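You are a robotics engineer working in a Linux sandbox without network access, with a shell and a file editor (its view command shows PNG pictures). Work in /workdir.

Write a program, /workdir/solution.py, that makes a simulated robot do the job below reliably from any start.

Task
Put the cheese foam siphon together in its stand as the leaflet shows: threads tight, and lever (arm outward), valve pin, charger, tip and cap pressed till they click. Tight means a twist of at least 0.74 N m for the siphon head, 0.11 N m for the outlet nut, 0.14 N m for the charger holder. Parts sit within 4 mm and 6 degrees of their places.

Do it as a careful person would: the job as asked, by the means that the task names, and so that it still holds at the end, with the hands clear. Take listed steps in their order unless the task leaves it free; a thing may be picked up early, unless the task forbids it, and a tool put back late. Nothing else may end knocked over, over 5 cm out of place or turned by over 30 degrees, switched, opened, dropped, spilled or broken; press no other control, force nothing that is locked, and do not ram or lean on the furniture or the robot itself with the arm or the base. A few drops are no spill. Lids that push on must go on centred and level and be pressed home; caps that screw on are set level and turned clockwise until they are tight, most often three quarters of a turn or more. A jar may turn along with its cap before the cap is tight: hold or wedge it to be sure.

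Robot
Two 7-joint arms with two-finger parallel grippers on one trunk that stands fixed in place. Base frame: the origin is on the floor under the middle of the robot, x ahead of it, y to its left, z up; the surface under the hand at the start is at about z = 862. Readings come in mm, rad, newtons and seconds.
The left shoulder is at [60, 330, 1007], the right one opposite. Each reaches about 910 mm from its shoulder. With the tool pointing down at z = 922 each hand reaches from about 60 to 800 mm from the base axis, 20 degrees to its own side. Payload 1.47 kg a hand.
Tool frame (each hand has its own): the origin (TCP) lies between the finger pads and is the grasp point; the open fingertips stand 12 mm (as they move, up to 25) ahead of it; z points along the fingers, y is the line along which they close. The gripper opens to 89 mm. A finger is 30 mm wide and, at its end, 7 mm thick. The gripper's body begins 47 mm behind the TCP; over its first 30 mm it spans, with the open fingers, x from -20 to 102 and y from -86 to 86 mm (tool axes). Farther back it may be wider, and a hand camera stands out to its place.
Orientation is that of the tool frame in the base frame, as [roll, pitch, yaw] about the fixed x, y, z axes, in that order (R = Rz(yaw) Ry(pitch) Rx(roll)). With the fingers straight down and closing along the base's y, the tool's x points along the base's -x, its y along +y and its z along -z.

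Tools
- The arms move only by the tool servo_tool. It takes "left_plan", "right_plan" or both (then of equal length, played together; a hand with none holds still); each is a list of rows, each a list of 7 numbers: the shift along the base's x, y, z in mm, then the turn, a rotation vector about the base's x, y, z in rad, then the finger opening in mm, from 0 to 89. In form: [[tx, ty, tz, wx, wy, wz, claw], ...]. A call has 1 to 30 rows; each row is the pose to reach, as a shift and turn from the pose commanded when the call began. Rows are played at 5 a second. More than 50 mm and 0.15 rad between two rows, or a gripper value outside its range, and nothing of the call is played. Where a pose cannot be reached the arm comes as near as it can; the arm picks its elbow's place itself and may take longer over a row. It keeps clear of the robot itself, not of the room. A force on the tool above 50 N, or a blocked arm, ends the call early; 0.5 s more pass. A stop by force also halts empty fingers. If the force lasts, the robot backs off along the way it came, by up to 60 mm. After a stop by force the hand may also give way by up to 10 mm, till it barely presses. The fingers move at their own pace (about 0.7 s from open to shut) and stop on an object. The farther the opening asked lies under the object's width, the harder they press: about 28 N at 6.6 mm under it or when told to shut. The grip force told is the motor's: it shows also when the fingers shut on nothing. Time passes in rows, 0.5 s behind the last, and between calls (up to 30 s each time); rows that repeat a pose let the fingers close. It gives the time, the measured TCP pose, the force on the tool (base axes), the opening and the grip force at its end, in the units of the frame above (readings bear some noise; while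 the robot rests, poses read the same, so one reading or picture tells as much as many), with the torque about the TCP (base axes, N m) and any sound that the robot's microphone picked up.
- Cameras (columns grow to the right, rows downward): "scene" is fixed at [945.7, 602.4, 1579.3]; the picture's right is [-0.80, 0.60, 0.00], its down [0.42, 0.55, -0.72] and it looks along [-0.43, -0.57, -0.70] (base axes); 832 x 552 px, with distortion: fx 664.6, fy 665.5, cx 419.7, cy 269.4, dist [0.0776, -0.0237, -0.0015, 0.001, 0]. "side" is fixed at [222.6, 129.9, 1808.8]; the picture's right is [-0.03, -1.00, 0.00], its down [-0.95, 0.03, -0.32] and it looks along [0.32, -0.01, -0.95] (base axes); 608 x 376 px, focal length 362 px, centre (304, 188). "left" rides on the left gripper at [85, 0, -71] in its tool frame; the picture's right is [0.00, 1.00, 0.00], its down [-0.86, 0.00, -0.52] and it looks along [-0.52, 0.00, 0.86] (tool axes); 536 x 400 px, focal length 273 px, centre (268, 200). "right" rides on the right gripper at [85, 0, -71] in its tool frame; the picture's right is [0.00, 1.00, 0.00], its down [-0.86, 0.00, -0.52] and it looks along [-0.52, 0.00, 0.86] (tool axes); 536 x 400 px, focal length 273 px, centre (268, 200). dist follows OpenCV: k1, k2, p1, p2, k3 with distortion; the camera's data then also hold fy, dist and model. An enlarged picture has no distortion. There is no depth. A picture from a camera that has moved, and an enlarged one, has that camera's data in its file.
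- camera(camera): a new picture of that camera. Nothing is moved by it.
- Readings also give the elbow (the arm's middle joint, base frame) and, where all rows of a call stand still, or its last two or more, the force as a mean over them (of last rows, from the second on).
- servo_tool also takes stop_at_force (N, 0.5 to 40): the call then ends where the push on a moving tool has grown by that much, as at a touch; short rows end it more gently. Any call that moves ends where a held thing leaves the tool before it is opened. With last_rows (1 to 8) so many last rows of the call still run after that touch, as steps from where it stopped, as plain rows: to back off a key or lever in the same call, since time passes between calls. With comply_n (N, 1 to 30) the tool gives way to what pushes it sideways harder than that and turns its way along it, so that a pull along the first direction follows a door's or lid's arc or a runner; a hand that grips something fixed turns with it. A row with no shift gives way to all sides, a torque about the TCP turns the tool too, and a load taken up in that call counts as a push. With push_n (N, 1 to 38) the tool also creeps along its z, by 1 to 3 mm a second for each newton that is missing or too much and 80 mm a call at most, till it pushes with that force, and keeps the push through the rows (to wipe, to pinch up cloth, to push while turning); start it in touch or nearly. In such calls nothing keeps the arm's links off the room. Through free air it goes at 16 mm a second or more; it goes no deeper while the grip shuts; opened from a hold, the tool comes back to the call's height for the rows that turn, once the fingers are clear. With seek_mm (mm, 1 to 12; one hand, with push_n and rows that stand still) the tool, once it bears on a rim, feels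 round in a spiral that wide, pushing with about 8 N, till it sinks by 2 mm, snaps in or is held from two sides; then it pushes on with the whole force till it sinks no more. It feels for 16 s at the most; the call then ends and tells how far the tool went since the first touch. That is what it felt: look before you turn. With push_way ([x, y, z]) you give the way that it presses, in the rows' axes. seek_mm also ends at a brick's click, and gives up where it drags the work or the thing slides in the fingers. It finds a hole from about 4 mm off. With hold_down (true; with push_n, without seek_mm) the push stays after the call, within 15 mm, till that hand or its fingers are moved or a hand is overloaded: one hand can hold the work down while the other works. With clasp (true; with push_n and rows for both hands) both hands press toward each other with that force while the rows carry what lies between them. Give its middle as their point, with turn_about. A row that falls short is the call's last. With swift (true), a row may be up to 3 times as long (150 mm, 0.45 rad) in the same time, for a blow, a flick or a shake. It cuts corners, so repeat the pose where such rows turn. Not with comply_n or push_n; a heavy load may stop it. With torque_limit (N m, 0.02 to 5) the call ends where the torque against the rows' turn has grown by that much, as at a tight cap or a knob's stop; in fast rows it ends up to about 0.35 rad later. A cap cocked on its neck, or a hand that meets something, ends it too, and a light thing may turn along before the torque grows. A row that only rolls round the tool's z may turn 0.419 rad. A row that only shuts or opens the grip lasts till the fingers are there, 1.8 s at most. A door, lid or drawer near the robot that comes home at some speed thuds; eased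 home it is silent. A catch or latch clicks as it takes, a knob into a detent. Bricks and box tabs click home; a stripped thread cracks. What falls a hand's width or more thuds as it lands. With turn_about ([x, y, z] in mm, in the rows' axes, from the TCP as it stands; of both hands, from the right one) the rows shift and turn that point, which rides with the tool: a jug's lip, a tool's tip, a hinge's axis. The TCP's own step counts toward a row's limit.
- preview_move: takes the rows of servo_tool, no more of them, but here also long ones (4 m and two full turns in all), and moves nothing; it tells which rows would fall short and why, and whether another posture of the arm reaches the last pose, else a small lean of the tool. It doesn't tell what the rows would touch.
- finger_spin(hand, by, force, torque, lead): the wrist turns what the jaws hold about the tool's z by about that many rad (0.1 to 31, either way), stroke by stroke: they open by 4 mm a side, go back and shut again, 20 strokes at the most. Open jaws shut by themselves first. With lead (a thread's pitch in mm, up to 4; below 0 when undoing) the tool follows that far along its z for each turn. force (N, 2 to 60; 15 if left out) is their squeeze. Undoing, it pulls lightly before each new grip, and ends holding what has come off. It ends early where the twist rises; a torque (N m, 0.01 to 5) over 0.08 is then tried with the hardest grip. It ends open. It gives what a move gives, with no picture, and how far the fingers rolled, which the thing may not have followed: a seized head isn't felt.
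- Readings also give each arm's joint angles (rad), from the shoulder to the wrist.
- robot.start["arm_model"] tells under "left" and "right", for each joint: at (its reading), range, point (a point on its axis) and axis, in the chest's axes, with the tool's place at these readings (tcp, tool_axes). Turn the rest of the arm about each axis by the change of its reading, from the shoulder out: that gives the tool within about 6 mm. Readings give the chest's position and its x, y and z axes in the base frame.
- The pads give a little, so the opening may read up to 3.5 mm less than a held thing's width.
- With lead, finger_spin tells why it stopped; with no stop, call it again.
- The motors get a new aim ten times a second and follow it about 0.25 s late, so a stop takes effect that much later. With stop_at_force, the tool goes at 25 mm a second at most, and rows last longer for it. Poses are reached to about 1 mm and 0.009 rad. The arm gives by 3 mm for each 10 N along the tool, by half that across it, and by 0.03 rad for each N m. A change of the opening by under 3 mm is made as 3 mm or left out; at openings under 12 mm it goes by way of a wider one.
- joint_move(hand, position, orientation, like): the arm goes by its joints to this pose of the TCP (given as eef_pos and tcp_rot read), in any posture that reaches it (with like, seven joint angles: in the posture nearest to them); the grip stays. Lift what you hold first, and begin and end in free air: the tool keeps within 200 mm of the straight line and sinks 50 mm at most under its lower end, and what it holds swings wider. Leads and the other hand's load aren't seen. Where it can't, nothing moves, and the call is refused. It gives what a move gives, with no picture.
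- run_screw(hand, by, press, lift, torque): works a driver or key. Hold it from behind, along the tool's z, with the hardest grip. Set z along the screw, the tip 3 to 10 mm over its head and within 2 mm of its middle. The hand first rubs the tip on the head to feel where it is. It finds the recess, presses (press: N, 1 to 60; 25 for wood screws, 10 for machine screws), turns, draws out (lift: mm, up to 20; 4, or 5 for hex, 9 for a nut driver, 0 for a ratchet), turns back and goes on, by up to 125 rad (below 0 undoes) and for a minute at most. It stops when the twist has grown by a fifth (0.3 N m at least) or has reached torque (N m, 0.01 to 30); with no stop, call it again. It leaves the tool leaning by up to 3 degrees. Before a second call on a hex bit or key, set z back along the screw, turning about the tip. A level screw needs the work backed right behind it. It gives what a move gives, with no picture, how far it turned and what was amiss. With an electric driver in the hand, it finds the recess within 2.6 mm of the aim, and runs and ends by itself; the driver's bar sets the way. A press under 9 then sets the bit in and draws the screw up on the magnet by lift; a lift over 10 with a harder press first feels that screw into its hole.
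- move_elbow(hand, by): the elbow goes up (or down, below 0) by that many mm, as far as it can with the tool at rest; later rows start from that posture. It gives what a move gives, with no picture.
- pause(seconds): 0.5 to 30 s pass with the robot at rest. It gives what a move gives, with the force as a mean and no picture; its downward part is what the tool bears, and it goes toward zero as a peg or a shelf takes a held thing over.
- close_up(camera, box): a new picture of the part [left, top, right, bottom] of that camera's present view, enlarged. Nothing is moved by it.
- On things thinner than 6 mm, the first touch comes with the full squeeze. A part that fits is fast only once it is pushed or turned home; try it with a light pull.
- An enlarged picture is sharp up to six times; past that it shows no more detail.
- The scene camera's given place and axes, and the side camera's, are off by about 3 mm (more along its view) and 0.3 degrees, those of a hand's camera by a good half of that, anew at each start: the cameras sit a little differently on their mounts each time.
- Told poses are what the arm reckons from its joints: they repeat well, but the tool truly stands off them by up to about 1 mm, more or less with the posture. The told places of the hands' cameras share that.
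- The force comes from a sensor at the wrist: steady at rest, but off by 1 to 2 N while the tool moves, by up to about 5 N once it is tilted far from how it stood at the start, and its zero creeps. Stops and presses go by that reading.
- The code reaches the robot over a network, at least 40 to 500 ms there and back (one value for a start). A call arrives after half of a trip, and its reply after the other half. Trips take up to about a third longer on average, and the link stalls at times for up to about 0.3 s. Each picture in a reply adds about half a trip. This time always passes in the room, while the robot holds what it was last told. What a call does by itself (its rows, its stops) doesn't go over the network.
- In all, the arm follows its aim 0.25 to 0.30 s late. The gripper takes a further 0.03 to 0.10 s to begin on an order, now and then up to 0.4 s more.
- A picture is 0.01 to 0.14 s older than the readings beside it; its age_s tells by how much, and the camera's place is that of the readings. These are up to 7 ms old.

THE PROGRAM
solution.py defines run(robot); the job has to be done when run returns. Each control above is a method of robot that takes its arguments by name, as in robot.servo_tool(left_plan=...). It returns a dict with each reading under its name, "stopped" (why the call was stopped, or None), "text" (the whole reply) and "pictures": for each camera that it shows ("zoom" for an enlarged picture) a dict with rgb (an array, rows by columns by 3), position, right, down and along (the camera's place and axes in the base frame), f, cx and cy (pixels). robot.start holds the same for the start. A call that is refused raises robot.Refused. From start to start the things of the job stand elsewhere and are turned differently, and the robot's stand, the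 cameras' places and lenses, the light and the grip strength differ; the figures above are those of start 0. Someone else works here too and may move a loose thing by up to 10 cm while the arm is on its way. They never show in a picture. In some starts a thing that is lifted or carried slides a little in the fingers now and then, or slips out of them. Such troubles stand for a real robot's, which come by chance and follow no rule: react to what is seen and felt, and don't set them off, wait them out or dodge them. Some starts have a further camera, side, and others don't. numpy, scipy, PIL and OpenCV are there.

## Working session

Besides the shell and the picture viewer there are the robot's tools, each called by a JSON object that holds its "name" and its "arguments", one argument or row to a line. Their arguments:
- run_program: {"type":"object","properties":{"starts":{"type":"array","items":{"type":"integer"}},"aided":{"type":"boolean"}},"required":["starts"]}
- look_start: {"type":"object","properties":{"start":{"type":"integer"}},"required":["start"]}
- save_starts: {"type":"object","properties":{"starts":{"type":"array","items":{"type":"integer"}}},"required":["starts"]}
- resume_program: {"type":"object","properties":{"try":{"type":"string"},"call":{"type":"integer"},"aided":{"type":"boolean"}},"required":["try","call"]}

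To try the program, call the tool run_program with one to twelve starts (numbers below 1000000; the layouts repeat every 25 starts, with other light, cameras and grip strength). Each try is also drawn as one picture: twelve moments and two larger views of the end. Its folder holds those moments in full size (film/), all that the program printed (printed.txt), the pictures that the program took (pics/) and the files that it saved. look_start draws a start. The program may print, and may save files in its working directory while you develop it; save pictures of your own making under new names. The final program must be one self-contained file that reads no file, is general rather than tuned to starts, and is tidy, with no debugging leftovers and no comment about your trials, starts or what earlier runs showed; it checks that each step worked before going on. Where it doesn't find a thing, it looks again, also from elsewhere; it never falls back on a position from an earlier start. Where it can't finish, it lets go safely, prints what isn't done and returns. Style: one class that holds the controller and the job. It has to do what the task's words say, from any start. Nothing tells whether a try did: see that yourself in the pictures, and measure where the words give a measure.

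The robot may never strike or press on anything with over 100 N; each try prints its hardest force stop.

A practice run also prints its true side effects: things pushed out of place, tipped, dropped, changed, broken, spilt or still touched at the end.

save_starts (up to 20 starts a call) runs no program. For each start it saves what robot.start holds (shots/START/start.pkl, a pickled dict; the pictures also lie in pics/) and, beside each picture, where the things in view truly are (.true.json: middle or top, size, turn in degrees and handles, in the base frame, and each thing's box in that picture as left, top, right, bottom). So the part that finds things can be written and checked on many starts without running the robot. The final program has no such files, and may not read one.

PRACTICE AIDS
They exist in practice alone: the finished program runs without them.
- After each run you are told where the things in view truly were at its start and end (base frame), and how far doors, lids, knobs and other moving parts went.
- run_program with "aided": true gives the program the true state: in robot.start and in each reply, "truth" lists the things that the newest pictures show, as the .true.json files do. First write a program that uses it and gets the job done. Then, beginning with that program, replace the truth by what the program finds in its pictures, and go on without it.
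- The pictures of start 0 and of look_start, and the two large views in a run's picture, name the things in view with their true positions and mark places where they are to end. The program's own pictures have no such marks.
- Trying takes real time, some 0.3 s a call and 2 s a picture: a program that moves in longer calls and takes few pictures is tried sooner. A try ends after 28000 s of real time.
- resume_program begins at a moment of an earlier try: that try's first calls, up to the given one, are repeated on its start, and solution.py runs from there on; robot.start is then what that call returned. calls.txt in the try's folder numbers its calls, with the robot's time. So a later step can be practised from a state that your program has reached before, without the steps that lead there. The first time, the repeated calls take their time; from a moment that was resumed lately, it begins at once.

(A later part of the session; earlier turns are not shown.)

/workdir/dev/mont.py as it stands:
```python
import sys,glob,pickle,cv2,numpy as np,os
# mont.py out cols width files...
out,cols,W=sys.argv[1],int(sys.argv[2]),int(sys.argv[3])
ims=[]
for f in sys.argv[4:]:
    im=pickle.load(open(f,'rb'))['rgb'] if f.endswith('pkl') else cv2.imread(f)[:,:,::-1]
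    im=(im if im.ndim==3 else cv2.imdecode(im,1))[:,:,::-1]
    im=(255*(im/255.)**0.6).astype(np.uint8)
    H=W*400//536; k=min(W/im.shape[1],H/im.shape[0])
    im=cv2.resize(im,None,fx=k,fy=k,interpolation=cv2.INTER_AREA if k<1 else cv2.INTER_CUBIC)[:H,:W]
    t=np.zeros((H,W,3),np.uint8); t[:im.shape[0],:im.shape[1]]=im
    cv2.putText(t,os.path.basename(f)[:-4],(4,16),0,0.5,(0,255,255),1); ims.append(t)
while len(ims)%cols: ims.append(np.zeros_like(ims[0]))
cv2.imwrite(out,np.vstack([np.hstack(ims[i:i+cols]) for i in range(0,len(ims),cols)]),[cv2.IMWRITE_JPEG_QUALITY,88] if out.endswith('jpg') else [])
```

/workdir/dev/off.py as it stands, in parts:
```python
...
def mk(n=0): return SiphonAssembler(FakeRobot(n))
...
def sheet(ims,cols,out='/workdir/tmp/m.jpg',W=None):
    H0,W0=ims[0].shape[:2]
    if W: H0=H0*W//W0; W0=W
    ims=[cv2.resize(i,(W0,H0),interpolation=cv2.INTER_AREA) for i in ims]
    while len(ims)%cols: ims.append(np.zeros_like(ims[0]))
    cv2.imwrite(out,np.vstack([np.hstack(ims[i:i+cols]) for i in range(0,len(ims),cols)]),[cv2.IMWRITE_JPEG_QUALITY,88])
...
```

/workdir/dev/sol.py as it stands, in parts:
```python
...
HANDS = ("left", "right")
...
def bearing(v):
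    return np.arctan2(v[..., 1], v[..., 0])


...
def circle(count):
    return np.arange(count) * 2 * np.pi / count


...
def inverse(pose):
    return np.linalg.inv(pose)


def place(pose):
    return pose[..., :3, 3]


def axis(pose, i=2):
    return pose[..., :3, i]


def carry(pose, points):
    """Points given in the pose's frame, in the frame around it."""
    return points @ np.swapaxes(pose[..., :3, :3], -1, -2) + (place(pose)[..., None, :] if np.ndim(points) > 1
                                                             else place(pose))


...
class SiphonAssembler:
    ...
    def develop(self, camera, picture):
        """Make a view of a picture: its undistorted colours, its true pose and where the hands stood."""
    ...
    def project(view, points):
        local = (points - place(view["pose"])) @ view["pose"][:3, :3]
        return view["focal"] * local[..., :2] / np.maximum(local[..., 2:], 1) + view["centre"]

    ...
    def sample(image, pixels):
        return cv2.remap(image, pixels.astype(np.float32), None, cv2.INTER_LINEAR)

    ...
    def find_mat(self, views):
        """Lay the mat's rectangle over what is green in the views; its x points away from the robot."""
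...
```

{"name": "run_program", "arguments": {
  "starts": [302,303,304,305,306,307,308,309]
}}

```text
start 302: the program ran to its end; ended at 1263 s after 715 calls; force stops 0; side effects: none; picture: runs/088_start302/film.png
truly, at the start (base frame, mm): siphon stand middle [563.0, -36.0, 881.0], turned -139.0 degrees; siphon bottle middle [813.0, 0.0, 934.0], turned 5.0 degrees; neck sieve middle [658.0, 164.0, 871.0], turned 106.0 degrees; head gasket middle [474.0, 44.0, 867.0], turned -44.0 degrees; siphon head middle [691.0, 42.0, 884.0], turned -104.0 degrees; siphon lever middle [405.0, -116.0, 868.0], turned 109.0 degrees; brass valve pin middle [531.0, 73.0, 866.0], turned 1.0 degrees; outlet nut middle [737.0, -51.0, 873.0], turned 78.0 degrees; gas charger middle [546.0, -257.0, 871.0], turned -74.0 degrees; charger holder middle [676.0, -107.0, 875.0], turned -160.0 degrees; foam tip middle [438.0, -4.0, 871.0], turned 102.0 degrees; tip cap middle [355.0, -43.0, 871.0], turned -77.0 degrees; small drying block middle [489.0, -241.0, 878.0], turned -129.0 degrees
truly, at the end (base frame, mm): siphon stand middle [509.0, -67.0, 881.0], turned -140.0 degrees; siphon bottle middle [508.0, -67.0, 942.0], turned 82.0 degrees; neck sieve middle [508.0, -67.0, 1010.0], turned 124.0 degrees; head gasket middle [509.0, -66.0, 1018.0], turned -24.0 degrees; siphon head middle [508.0, -67.0, 1025.0], turned 89.0 degrees; siphon lever middle [541.0, -70.0, 1031.0], turned 89.0 degrees; brass valve pin middle [507.0, -84.0, 1050.0], turned -104.0 degrees; outlet nut middle [507.0, -84.0, 1057.0], turned 151.0 degrees; gas charger middle [508.0, -52.0, 1067.0], turned -63.0 degrees; charger holder middle [508.0, -52.0, 1074.0], turned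 -99.0 degrees; foam tip middle [508.0, -84.0, 1088.0], turned -74.0 degrees; tip cap middle [508.0, -84.0, 1104.0], turned -28.0 degrees; small drying block middle [489.0, -241.0, 878.0], turned -129.0 degrees
The head is tight at 0.96 N m.
The lever is pressed home, with a click.
The pin is pressed home, with a click.
The nut is tight at 0.19 N m.
The charger is pressed home, with a click.
The holder is tight at 0.24 N m.
The tip is pressed home, with a click.
The cap is pressed home, with a click.
The siphon is put together.

start 303: the program ran to its end; ended at 1177 s after 701 calls; force stops 0; side effects: none; picture: runs/088_start303/film.png
truly, at the start (base frame, mm): siphon stand middle [503.0, 63.0, 881.0], turned 111.0 degrees; siphon bottle middle [565.0, -77.0, 934.0], turned 71.0 degrees; neck sieve middle [578.0, 165.0, 871.0], turned -133.0 degrees; head gasket middle [374.0, -37.0, 867.0], turned 50.0 degrees; siphon head middle [700.0, 145.0, 884.0], turned 45.0 degrees; siphon lever middle [247.0, -206.0, 868.0], turned 152.0 degrees; brass valve pin middle [644.0, -13.0, 866.0], turned -33.0 degrees; outlet nut middle [311.0, -69.0, 873.0], turned 178.0 degrees; gas charger middle [298.0, -184.0, 871.0], turned -56.0 degrees; charger holder middle [478.0, -269.0, 875.0], turned -14.0 degrees; foam tip middle [515.0, -165.0, 871.0], turned 167.0 degrees; tip cap middle [341.0, -146.0, 871.0], turned -33.0 degrees; small drying block middle [379.0, -220.0, 878.0], turned -139.0 degrees; leaflet middle [683.0, -328.0, 983.0], turned -133.0 degrees
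truly, at the end (base frame, mm): siphon stand middle [503.0, 63.0, 881.0], turned 111.0 degrees; siphon bottle middle [502.0, 63.0, 942.0], turned 9.0 degrees; neck sieve middle [502.0, 64.0, 1010.0], turned 114.0 degrees; head gasket middle [503.0, 63.0, 1018.0], turned -3.0 degrees; siphon head middle [502.0, 63.0, 1025.0], turned 113.0 degrees; siphon lever middle [534.0, 74.0, 1031.0], turned 113.0 degrees; brass valve pin middle [508.0, 48.0, 1050.0], turned -85.0 degrees; outlet nut middle [508.0, 48.0, 1057.0], turned 173.0 degrees; gas charger middle [496.0, 77.0, 1067.0], turned 83.0 degrees; charger holder middle [496.0, 77.0, 1074.0], turned -77.0 degrees; foam tip middle [508.0, 48.0, 1088.0], turned -65.0 degrees; tip cap middle [508.0, 48.0, 1104.0], turned 20.0 degrees; small drying block middle [379.0, -220.0, 878.0], turned -139.0 degrees; leaflet middle [683.0, -328.0, 983.0], turned -133.0 degrees
The head is tight at 0.94 N m.
The lever is pressed home, with a click.
The pin is pressed home, with a click.
The nut is tight at 0.20 N m.
The charger is pressed home, with a click.
The holder is tight at 0.23 N m.
The tip is pressed home, with a click.
The cap is pressed home, with a click.
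The siphon is put together.

start 304: the program ran to its end; ended at 1136 s after 696 calls; force stops 0; side effects: none; picture: runs/088_start304/film.png
truly, at the start (base frame, mm): siphon stand middle [390.0, -50.0, 881.0], turned -90.0 degrees; siphon bottle middle [277.0, 100.0, 934.0], turned 89.0 degrees; neck sieve middle [425.0, 180.0, 871.0], turned 136.0 degrees; head gasket middle [367.0, 109.0, 867.0], turned 169.0 degrees; siphon head middle [257.0, 7.0, 884.0], turned 109.0 degrees; siphon lever middle [520.0, 52.0, 868.0], turned -67.0 degrees; brass valve pin middle [310.0, -23.0, 866.0], turned 170.0 degrees; outlet nut middle [256.0, -269.0, 873.0], turned 179.0 degrees; gas charger middle [513.0, -82.0, 871.0], turned -152.0 degrees; charger holder middle [296.0, -110.0, 875.0], turned 92.0 degrees; foam tip middle [543.0, -188.0, 871.0], turned -111.0 degrees; tip cap middle [373.0, -188.0, 871.0], turned 40.0 degrees; small drying block middle [473.0, -250.0, 878.0], turned -90.0 degrees
truly, at the end (base frame, mm): siphon stand middle [390.0, -50.0, 881.0], turned -90.0 degrees; siphon bottle middle [391.0, -50.0, 942.0], turned 14.0 degrees; neck sieve middle [391.0, -50.0, 1010.0], turned 44.0 degrees; head gasket middle [390.0, -50.0, 1018.0], turned 101.0 degrees; siphon head middle [391.0, -50.0, 1025.0], turned -94.0 degrees; siphon lever middle [358.0, -45.0, 1031.0], turned -94.0 degrees; brass valve pin middle [392.0, -33.0, 1050.0], turned 8.0 degrees; outlet nut middle [392.0, -33.0, 1057.0], turned 180.0 degrees; gas charger middle [390.0, -65.0, 1067.0], turned -89.0 degrees; charger holder middle [390.0, -65.0, 1074.0], turned -70.0 degrees; foam tip middle [392.0, -33.0, 1088.0], turned 83.0 degrees;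 tip cap middle [392.0, -33.0, 1104.0], turned 107.0 degrees; small drying block middle [473.0, -250.0, 878.0], turned -90.0 degrees
The head is tight at 1.04 N m.
The lever is pressed home, with a click.
The pin is pressed home, with a click.
The nut is tight at 0.21 N m.
The charger is pressed home, with a click.
The holder is tight at 0.23 N m.
The tip is pressed home, with a click.
The cap is pressed home, with a click.
The siphon is put together.

start 305: the program ran to its end; ended at 1694 s after 990 calls; force stops 0; side effects: none; picture: runs/088_start305/film.png
truly, at the start (base frame, mm): siphon stand middle [513.0, 6.0, 881.0], turned -142.0 degrees; siphon bottle middle [616.0, -84.0, 934.0], turned 100.0 degrees; neck sieve middle [394.0, 79.0, 871.0], turned -178.0 degrees; head gasket middle [734.0, 32.0, 867.0], turned 93.0 degrees; siphon head middle [792.0, 165.0, 884.0], turned -62.0 degrees; siphon lever middle [508.0, -236.0, 868.0], turned -56.0 degrees; brass valve pin middle [647.0, 32.0, 866.0], turned -172.0 degrees; outlet nut middle [685.0, 249.0, 873.0], turned 4.0 degrees; gas charger middle [318.0, -43.0, 871.0], turned 21.0 degrees; charger holder middle [394.0, -117.0, 875.0], turned -171.0 degrees; foam tip middle [558.0, 158.0, 871.0], turned 21.0 degrees; tip cap middle [614.0, 170.0, 871.0], turned -71.0 degrees; small drying block middle [453.0, -228.0, 878.0], turned -130.0 degrees
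truly, at the end (base frame, mm): siphon stand middle [493.0, 56.0, 881.0], turned -141.0 degrees; siphon bottle middle [494.0, 54.0, 942.0], turned -50.0 degrees; neck sieve middle [494.0, 55.0, 1010.0], turned 33.0 degrees; head gasket middle [494.0, 55.0, 1018.0], turned -47.0 degrees; siphon head middle [494.0, 54.0, 1025.0], turned -63.0 degrees; siphon lever middle [464.0, 41.0, 1031.0], turned -59.0 degrees; brass valve pin middle [487.0, 69.0, 1050.0], turned 58.0 degrees; outlet nut middle [487.0, 69.0, 1057.0], turned -32.0 degrees; gas charger middle [501.0, 41.0, 1067.0], turned -71.0 degrees; charger holder middle [501.0, 41.0, 1074.0], turned -72.0 degrees; foam tip middle [487.0, 69.0, 1088.0], turned 102.0 degrees; tip cap middle [487.0, 69.0, 1104.0], turned -97.0 degrees; small drying block middle [453.0, -228.0, 878.0], turned -130.0 degrees
The head is tight at 0.99 N m.
The lever is pressed home, without a click.
The lever is pressed home, without a click.
The lever is pressed home, with a click.
The pin is pressed home, with a click.
The nut is tight at 0.20 N m.
The charger is pressed home, with a click.
The holder is tight at 0.21 N m.
The tip is pressed home, with a click.
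The cap is pressed home, with a click.
The siphon is put together.

start 306: the program ran to its end; ended at 1338 s after 824 calls; force stops 0; side effects: none; picture: runs/088_start306/film.png
truly, at the start (base frame, mm): siphon stand middle [445.0, 1.0, 881.0], turned -31.0 degrees; siphon bottle middle [732.0, -44.0, 934.0], turned -9.0 degrees; neck sieve middle [669.0, -139.0, 871.0], turned -133.0 degrees; head gasket middle [525.0, -85.0, 867.0], turned 46.0 degrees; siphon head middle [667.0, 37.0, 884.0], turned -17.0 degrees; siphon lever middle [624.0, -107.0, 868.0], turned -151.0 degrees; brass valve pin middle [557.0, -52.0, 866.0], turned 143.0 degrees; outlet nut middle [625.0, -223.0, 873.0], turned -78.0 degrees; gas charger middle [642.0, -342.0, 859.0], turned -42.0 degrees; charger holder middle [430.0, -204.0, 875.0], turned 112.0 degrees; foam tip middle [350.0, -203.0, 871.0], turned 137.0 degrees; tip cap middle [605.0, -25.0, 871.0], turned -54.0 degrees; small drying block middle [476.0, -264.0, 878.0], turned -135.0 degrees
truly, at the end (base frame, mm): siphon stand middle [445.0, 1.0, 881.0], turned -31.0 degrees; siphon bottle middle [446.0, 2.0, 942.0], turned -26.0 degrees; neck sieve middle [446.0, 2.0, 1010.0], turned -158.0 degrees; head gasket middle [447.0, 2.0, 1018.0], turned -22.0 degrees; siphon head middle [446.0, 2.0, 1025.0], turned 86.0 degrees; siphon lever middle [479.0, -3.0, 1031.0], turned 85.0 degrees; brass valve pin middle [445.0, -15.0, 1050.0], turned -84.0 degrees; outlet nut middle [445.0, -15.0, 1057.0], turned -159.0 degrees; gas charger middle [447.0, 17.0, 1067.0], turned -19.0 degrees; charger holder middle [447.0, 17.0, 1074.0], turned -68.0 degrees; foam tip middle [445.0, -15.0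, 1088.0], turned -94.0 degrees; tip cap middle [445.0, -15.0, 1104.0], turned -28.0 degrees; small drying block middle [476.0, -264.0, 878.0], turned -135.0 degrees
The head is tight at 1.07 N m.
The lever is pressed home, with a click.
The pin is pressed home, with a click.
The nut is tight at 0.19 N m.
The charger has slipped from the fingers.
The charger is pressed home, with a click.
The holder is tight at 0.22 N m.
The tip is pressed home, with a click.
The cap is pressed home, with a click.
The siphon is put together.

start 307: the program ran to its end; ended at 1176 s after 716 calls; force stops 0; side effects: pressed on wallx+ with the arm or base; picture: runs/088_start307/film.png
truly, at the start (base frame, mm): siphon stand middle [344.0, -46.0, 881.0], turned 137.0 degrees; siphon bottle middle [697.0, 201.0, 934.0], turned -129.0 degrees; neck sieve middle [698.0, 48.0, 871.0], turned -137.0 degrees; head gasket middle [787.0, 121.0, 867.0], turned -149.0 degrees; siphon head middle [632.0, 253.0, 884.0], turned 126.0 degrees; siphon lever middle [436.0, -55.0, 868.0], turned 120.0 degrees; brass valve pin middle [525.0, -20.0, 866.0], turned -101.0 degrees; outlet nut middle [619.0, -149.0, 873.0], turned 108.0 degrees; gas charger middle [614.0, 65.0, 871.0], turned -111.0 degrees; charger holder middle [685.0, -83.0, 875.0], turned 25.0 degrees; foam tip middle [517.0, 128.0, 871.0], turned -15.0 degrees; tip cap middle [586.0, 209.0, 871.0], turned -133.0 degrees; small drying block middle [511.0, -158.0, 878.0], turned -135.0 degrees
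truly, at the end (base frame, mm): siphon stand middle [344.0, -46.0, 881.0], turned 137.0 degrees; siphon bottle middle [345.0, -45.0, 942.0], turned -51.0 degrees; neck sieve middle [346.0, -45.0, 1010.0], turned -178.0 degrees; head gasket middle [346.0, -46.0, 1018.0], turned 135.0 degrees; siphon head middle [345.0, -45.0, 1025.0], turned -105.0 degrees; siphon lever middle [313.0, -34.0, 1031.0], turned -104.0 degrees; brass valve pin middle [349.0, -29.0, 1050.0], turned -19.0 degrees; outlet nut middle [349.0, -29.0, 1057.0], turned -114.0 degrees; gas charger middle [341.0, -60.0, 1067.0], turned -68.0 degrees; charger holder middle [341.0, -60.0, 1074.0], turned -69.0 degrees; foam tip middle [349.0, -29.0, 1088.0], turned 75.0 degrees; tip cap middle [349.0, -29.0, 1104.0], turned -103.0 degrees
The head is tight at 0.97 N m.
The lever is pressed home, with a click.
The pin is pressed home, with a click.
The nut is tight at 0.18 N m.
The charger is pressed home, with a click.
The holder is tight at 0.22 N m.
The tip is pressed home, with a click.
The cap is pressed home, with a click.
The siphon is put together.

start 308: the program ran to its end; ended at 1230 s after 721 calls; force stops 0; side effects: none; picture: runs/088_start308/film.png
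truly, at the start (base frame, mm): siphon stand middle [697.0, -13.0, 881.0], turned 58.0 degrees; siphon bottle middle [534.0, 283.0, 934.0], turned 171.0 degrees; neck sieve middle [489.0, -201.0, 871.0], turned 80.0 degrees; head gasket middle [583.0, 196.0, 867.0], turned -114.0 degrees; siphon head middle [669.0, 219.0, 884.0], turned -179.0 degrees; siphon lever middle [655.0, 108.0, 868.0], turned -51.0 degrees; brass valve pin middle [570.0, -208.0, 866.0], turned -33.0 degrees; outlet nut middle [504.0, -266.0, 873.0], turned 84.0 degrees; gas charger middle [685.0, 116.0, 871.0], turned 71.0 degrees; charger holder middle [641.0, -171.0, 875.0], turned -98.0 degrees; foam tip middle [551.0, -75.0, 871.0], turned -157.0 degrees; tip cap middle [533.0, 15.0, 871.0], turned 135.0 degrees
truly, at the end (base frame, mm): siphon stand middle [514.0, 78.0, 881.0], turned 59.0 degrees; siphon bottle middle [514.0, 77.0, 942.0], turned 85.0 degrees; neck sieve middle [515.0, 77.0, 1010.0], turned 50.0 degrees; head gasket middle [514.0, 77.0, 1018.0], turned 172.0 degrees; siphon head middle [514.0, 77.0, 1025.0], turned -77.0 degrees; siphon lever middle [481.0, 72.0, 1031.0], turned -77.0 degrees; brass valve pin middle [510.0, 94.0, 1050.0], turned -60.0 degrees; outlet nut middle [510.0, 94.0, 1057.0], turned -165.0 degrees; gas charger middle [517.0, 62.0, 1067.0], turned -61.0 degrees; charger holder middle [517.0, 62.0, 1074.0], turned -68.0 degrees; foam tip middle [510.0, 94.0, 1088.0], turned 102.0 degrees; tip cap middle [510.0, 94.0, 1104.0], turned 73.0 degrees
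The head is tight at 1.00 N m.
The lever is pressed home, with a click.
The pin is pressed home, with a click.
The nut is tight at 0.18 N m.
The charger is pressed home, with a click.
The holder is tight at 0.23 N m.
The tip is pressed home, with a click.
The cap is pressed home, with a click.
The siphon is put together.

start 309: the program ran to its end; ended at 1335 s after 756 calls; force stops 0; side effects: none; picture: runs/088_start309/film.png
truly, at the start (base frame, mm): siphon stand middle [603.0, -80.0, 881.0], turned 37.0 degrees; siphon bottle middle [671.0, -176.0, 934.0], turned 137.0 degrees; neck sieve middle [538.0, 12.0, 871.0], turned -112.0 degrees; head gasket middle [797.0, 8.0, 867.0], turned -166.0 degrees; siphon head middle [721.0, 164.0, 884.0], turned -44.0 degrees; siphon lever middle [449.0, -268.0, 868.0], turned -54.0 degrees; brass valve pin middle [368.0, -106.0, 866.0], turned 159.0 degrees; outlet nut middle [477.0, -51.0, 873.0], turned 45.0 degrees; gas charger middle [508.0, -159.0, 871.0], turned 177.0 degrees; charger holder middle [613.0, 83.0, 875.0], turned -79.0 degrees; foam tip middle [782.0, -108.0, 871.0], turned 80.0 degrees; tip cap middle [369.0, -198.0, 871.0], turned -32.0 degrees; small drying block middle [547.0, -264.0, 878.0], turned -135.0 degrees
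truly, at the end (base frame, mm): siphon stand middle [502.0, -82.0, 881.0], turned 37.0 degrees; siphon bottle middle [502.0, -83.0, 942.0], turned 166.0 degrees; neck sieve middle [502.0, -82.0, 1010.0], turned -148.0 degrees; head gasket middle [502.0, -82.0, 1018.0], turned 116.0 degrees; siphon head middle [502.0, -83.0, 1025.0], turned 67.0 degrees; siphon lever middle [531.0, -99.0, 1031.0], turned 67.0 degrees; brass valve pin middle [495.0, -98.0, 1050.0], turned -113.0 degrees; outlet nut middle [495.0, -98.0, 1057.0], turned 159.0 degrees; gas charger middle [507.0, -69.0, 1067.0], turned -139.0 degrees; charger holder middle [507.0, -69.0, 1074.0], turned 73.0 degrees; foam tip middle [495.0, -98.0, 1088.0], turned -79.0 degrees; tip cap middle [495.0, -98.0, 1104.0], turned 21.0 degrees; small drying block middle [547.0, -264.0, 878.0], turned -135.0 degrees
The head is tight at 0.84 N m.
The lever is pressed home, with a click.
The pin is pressed home, with a click.
The nut is tight at 0.19 N m.
The charger is pressed home, with a click.
The holder is tight at 0.26 N m.
The tip is pressed home, with a click.
The cap is pressed home, with a click.
The siphon is put together.
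```

View /workdir/runs/088_start307/film.png

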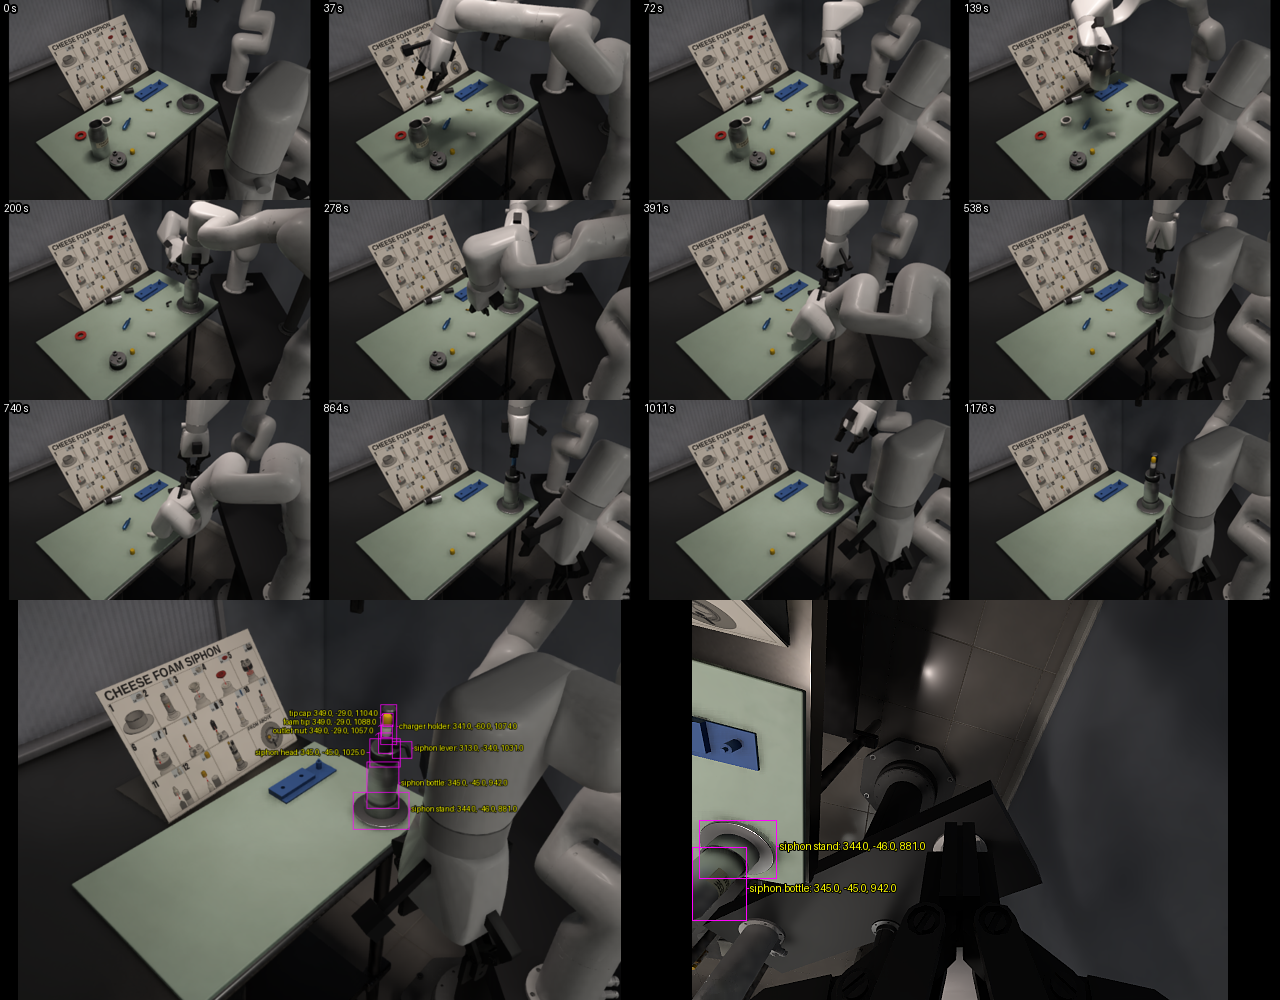

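```bash
cd /workdir; awk '{ if (NF>4) print; if ($2-t>6 && $4!="close_up") print "long", $0, $2-t; t=$2}' runs/088_start307/calls.txt | head -70 | awk '{printf "%s | ", $0}'; echo; sed -n 183,281p src/2_plan.py
```

```text
long 71 124.3 s servo_tool 31.1 | long 197 333.5 s servo_tool 8.4 | long 562 923.8 s servo_tool 6.5 | 
    def effort(self, hand, routes, **options):
        return min(self.foresee(hand, routes, **options), default=[np.inf])[0]

    def clearance(self, hand, joints, obstacles):
        """The room round hand, load and arm at each set of joint angles."""
        tools = self.links(hand, joints)[0]
        return np.minimum(self.hand_clearance(tools, self.opening(hand), obstacles, self.held[hand]),
                          self.arm_clearance(hand, joints, obstacles) + 12)

    def leg_cost(self, hand, start, end, obstacles):
        """The cost of a straight move of the joints, higher for a load near the mat's edge; inf if it is not clear."""
        path = np.linspace(start, end, 4 + int(abs(end - start).sum() / 0.09))
        points = place(self.links(hand, path)[0])
        gaps = self.clearance(hand, path, obstacles)
        needed = np.minimum(np.minimum(gaps[0] - 2 + 0.15 * size(points - points[0]),
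                                       gaps[-1] - 2 + 0.15 * size(points - points[-1])), 22)
        if (gaps < needed).any() or points[:, 0].min() < min(150, *points[[0, -1], 0]) - 1:
            return np.inf
        margins = self.mat_margin(points)
        risk = np.mean(np.maximum(100 - margins, 0) ** 2) / 1200 if self.held[hand] else 0
        return 0.6 + abs(end - start).max() + risk * (0.3 + abs(end - start).max()) + max(-margins.min(), 0) / 1000

    def detours(self, hand, start, goal, extra):
        """Joint angles that a way from start to goal may pass through: the obvious ones and so many random ones."""
        nodes, random = [], np.random.default_rng(extra)
        for joints in (start, goal, (start + goal) / 2):
            tool = self.links(hand, joints)[0]
            inward = unit((self.shoulder[hand] - place(tool)) * (1, 1, 0))
            high = max(MAT_Z + 320 - tool[2, 3], 110) * Z
            steps = [70 * Z, -80 * axis(tool), high / 2 + 40 * Z, high, high + 120 * inward, 50 * Z + 130 * inward]
            if self.held[hand]:
                ahead = (20 - carry(inverse(self.mat), place(tool))[0]) * axis(self.mat, 0)
                steps += [ahead + 30 * Z, ahead + high / 2 + 40 * Z]
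            steps += list(random.normal(40 * Z, 80, (extra // 4, 3)))
            nodes += [self.follow(hand, joints, step) for step in steps]
        for one, two in random.choice(nodes, (extra, 2)):
            mixed = one + random.random(7) * (two - one) + random.normal(0, 0.3, 7)
            nodes.append(np.clip(mixed, *(self.limits[hand] + JOINT_SPARE).T))
        return nodes

    def find_path(self, hand, goal, extra):
        """Joint angles to pass through on a clear way to the goal's, or None."""
        nodes = [self.joints(hand), goal] + self.detours(hand, self.joints(hand), goal, extra)
        obstacles = self.obstacles(hand)
        gaps = self.clearance(hand, np.array(nodes), obstacles)
        nodes = [node for i, node in enumerate(nodes) if i < 2 or gaps[i] > 18 and abs(node[5]) > 0.25]
        queue, settled = [(0.0, 0.0, True, [0])], set()
        while queue:
            _, cost, checked, path = heapq.heappop(queue)
            if path[-1] in settled:
                continue
            here = nodes[path[-1]]
            if not checked:
                cost += self.leg_cost(hand, nodes[path[-2]], here, obstacles)
                if np.isfinite(cost):
                    heapq.heappush(queue, (cost + abs(nodes[1] - here).max(), cost, True, path))
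                continue
            if path[-1] == 1:
                return [nodes[i] for i in path[1:]]
            settled.add(path[-1])
            for i, node in enumerate(nodes):
                guess = cost + 0.6 + abs(node - here).max() + abs(nodes[1] - node).max()
                heapq.heappush(queue, (guess, cost, False, path + [i]))
        return None

    def follow(self, hand, joints, step):
        """Joint angles near to the given ones that shift the tool by about this step."""
        goal = shift(step) @ self.links(hand, joints)[0]
        low, high = (self.limits[hand] + JOINT_SPARE).T
        for _ in range(8):
            tools = self.links(hand, joints + np.r_[np.zeros((1, 7)), 1e-4 * np.eye(7)])[0]
            misses = np.c_[(place(goal) - place(tools)) / 150,
                           Rotation.from_matrix(goal[:3, :3] @ tools[:, :3, :3].swapaxes(1, 2)).as_rotvec()]
            slopes = (misses[0] - misses[1:]) / 1e-4
            change = slopes @ np.linalg.solve(slopes.T @ slopes + 0.03 * np.eye(6), misses[0])
            joints = np.clip(joints + change / max(1, abs(change).max() / 0.3), low, high)
        return joints

    def swing(self, hand, joints):
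        """Move the joints to these angles, in parts where the way is long or bent; tells whether they got there."""
        path = np.linspace(self.joints(hand), joints, 13)
        tools = self.links(hand, path)[0]
        points = place(tools)
        between = max(path[[6, 5, 7, 4, 8]], key=lambda angles: min(abs(angles[5]), 0.3))
        length = max(size(points - np.linspace(points[0], points[-1], len(path))).max() / 45,
                     abs(joints - path[0]).max() / 1.4)
        if length > (1 if abs(between[5]) > 0.25 else 3) or points[:, 2].min() < points[[0, -1], 2].min() - 35:
            return self.swing(hand, between) and self.swing(hand, joints)
        try:
            reply = self.command("joint_move", hand=hand, position=points[-1].tolist(), like=joints.tolist(),
                                 orientation=angles(tools[-1]))
        except self.robot.Refused:
            if abs(joints - path[0]).max() > 0.8:
                return False
            reply = self.slide(hand, tools[-1], pace=10, stop_at_force=8)
        self.aimed[hand] = place(self.tool(hand))
        return (not reply["stopped"] and size(place(self.tool(hand)) - points[-1]) < 10
                and abs(self.joints(hand) - joints)[3:].max() < 0.6)
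```

```bash
cd /workdir && ls runs/088_start307/film | head -30; ls shots | wc -l; python dev/mont.py tmp/a.jpg 3 420 runs/088_start307/pics/000_{scene,right,left}.png runs/083_start297/pics/000_{scene,right}.png runs/083_start292/pics/000_right.png; cat runs/088_start307/pics/000_right.json; cd dev; python - <<'E'
from off import *
for n in range(25):
    s=mk(n); s.find_mat([s.develop(c,s.lenses[c]) for c in ('scene',*HANDS)])
    print(n,place(s.mat)[:2].round(),np.degrees(bearing(axis(s.mat,0))).round(),'shoulders in mat',[carry(inverse(s.mat),s.shoulder[h])[:2].round() for h in HANDS],'side' in s.lenses)
E
```

```text
00_0s.png
01_37s.png
02_72s.png
03_139s.png
04_200s.png
05_278s.png
06_391s.png
07_538s.png
08_740s.png
09_864s.png
10_1011s.png
11_1176s.png
25
{"position": [263.9, -179.9, 1268.8], "right": [-0.0003, 1.0, 0.0002], "down": [0.8553, 0.0002, 0.5181], "along": [0.5181, 0.0003, -0.8553], "f": 272.6, "cx": 268.0, "cy": 200.0, "age_s": 0.02}0 [586.  42.] -45.0 shoulders in mat [array([-575., -168.]), array([-108., -635.])] True
1 [518. -25.] -45.0 shoulders in mat [array([-575.,  -72.]), array([-109., -539.])] True
2 [588. -28.] -46.0 shoulders in mat [array([-624., -131.]), array([-150., -590.])] True
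3 [521. -28.] -45.0 shoulders in mat [array([-579.,  -72.]), array([-112., -539.])] True
4 [392. -60.] 0.0 shoulders in mat [array([-332.,  390.]), array([-332., -270.])] True
5 [549.   6.] -45.0 shoulders in mat [array([-575., -116.]), array([-109., -583.])] True
6 [552. -71.] -45.0 shoulders in mat [array([-631.,  -64.]), array([-164., -531.])] True
7 [583.  40.] -45.0 shoulders in mat [array([-575., -164.]), array([-109., -631.])] True
8 [632. -20.] 0.0 shoulders in mat [array([-572.,  350.]), array([-572., -310.])] True
9 [617. -68.] -45.0 shoulders in mat [array([-675., -113.]), array([-208., -579.])] True
10 [536.  88.] 0.0 shoulders in mat [array([-476.,  242.]), array([-476., -418.])] True
11 [586. -31.] -45.0 shoulders in mat [array([-627., -116.]), array([-160., -583.])] True
12 [583. -28.] -45.0 shoulders in mat [array([-623., -116.]), array([-156., -583.])] True
13 [484.  36.] 0.0 shoulders in mat [array([-424.,  294.]), array([-424., -366.])] True
14 [552.   9.] -46.0 shoulders in mat [array([-572., -131.]), array([ -98., -590.])] True
15 [552.   8.] -45.0 shoulders in mat [array([-575., -121.]), array([-108., -587.])] True
16 [632.  -8.] 0.0 shoulders in mat [array([-572.,  338.]), array([-572., -322.])] True
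17 [587.  37.] -46.0 shoulders in mat [array([-576., -175.]), array([-102., -634.])] True
18 [536.  -8.] 0.0 shoulders in mat [array([-476.,  338.]), array([-476., -322.])] True
19 [515. -34.] -45.0 shoulders in mat [array([-579.,  -64.]), array([-112., -531.])] True
20 [552.  -3.] -45.0 shoulders in mat [array([-583., -112.]), array([-117., -579.])] True
21 [512. -31.] -45.0 shoulders in mat [array([-575.,  -65.]), array([-109., -531.])] True
22 [552.   8.] -45.0 shoulders in mat [array([-575., -120.]), array([-109., -587.])] True
23 [515. -28.] -45.0 shoulders in mat [array([-575.,  -68.]), array([-108., -535.])] True
24 [581.  31.] -46.0 shoulders in mat [array([-576., -167.]), array([-102., -626.])] True
```

View /workdir/tmp/a.jpg

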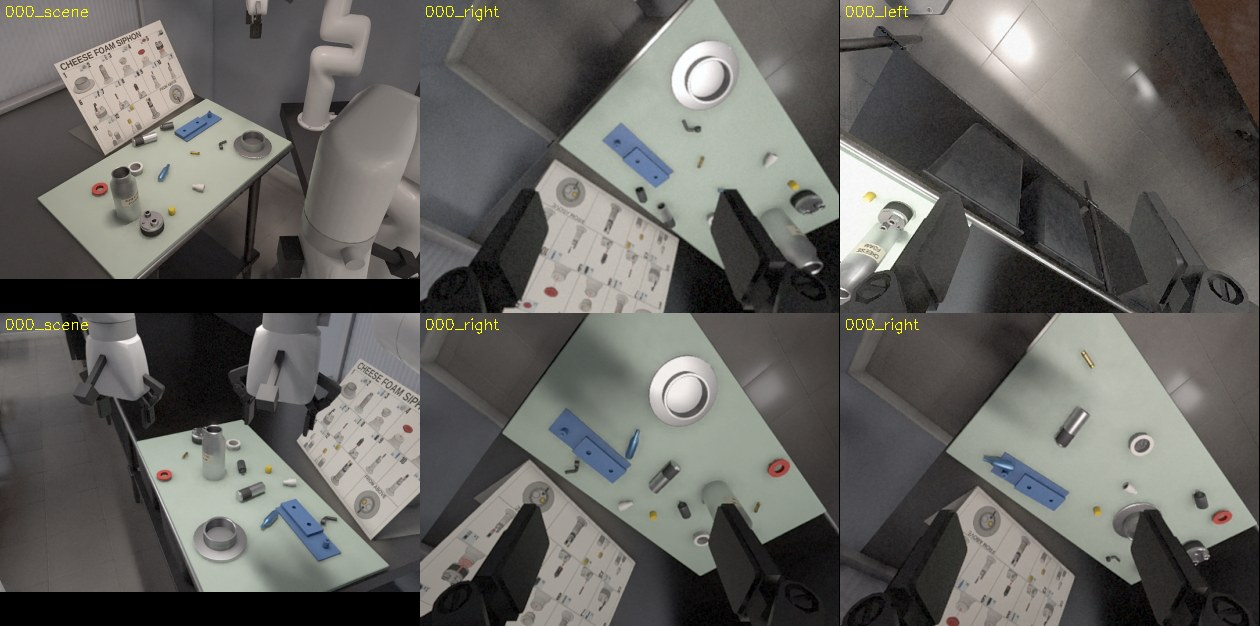

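```bash
cd /workdir/dev && cat > t_room.py <<'E'
from off import *
ims=[]
for n in (7,0,1,6,9,11,22,4,8,10,13,18):
    s=mk(n); V={c:s.develop(c,s.lenses[c]) for c in ('scene','side',*HANDS)}; s.find_mat([V[c] for c in('scene',*HANDS)])
    k=5.; x,y=np.meshgrid(np.arange(700,-900,-k),np.arange(-300,-1500,-k),indexing='ij')
    P=carry(s.mat,np.stack([x,y,0*x-862],-1).reshape(-1,3)).reshape(*x.shape,3)
    row=[]
    for c in ('right','side'):
        im=s.sample(V[c]['rgb'],s.project(V[c],P))[:,:,::-1]; im=np.ascontiguousarray((255*np.clip(im/140.,0,1)**.7).astype(np.uint8))
        for yy in range(-400,-1500,-200): cv2.putText(im,str(-yy//100),(int((-300-yy)/k)-4,316),0,.35,(0,255,255),1); cv2.line(im,(int((-300-yy)/k),295),(int((-300-yy)/k),305),(0,255,255))
        for xx in range(600,-900,-200): cv2.putText(im,'-%d'%(xx//100),(0,int((700-xx)/k)+3),0,.35,(0,255,255),1)
        sh=carry(inverse(s.mat),s.shoulder['right']); cv2.circle(im,(int((-300-sh[1])/k),int((700-sh[0])/k)),4,(0,0,255),-1)
        cv2.putText(im,'%d %s'%(n,c),(60,12),0,.45,(0,255,0),1); row.append(im)
    ims.append(row[0])
sheet(ims,6)
E
python t_room.py
```

```text
(no output)
```

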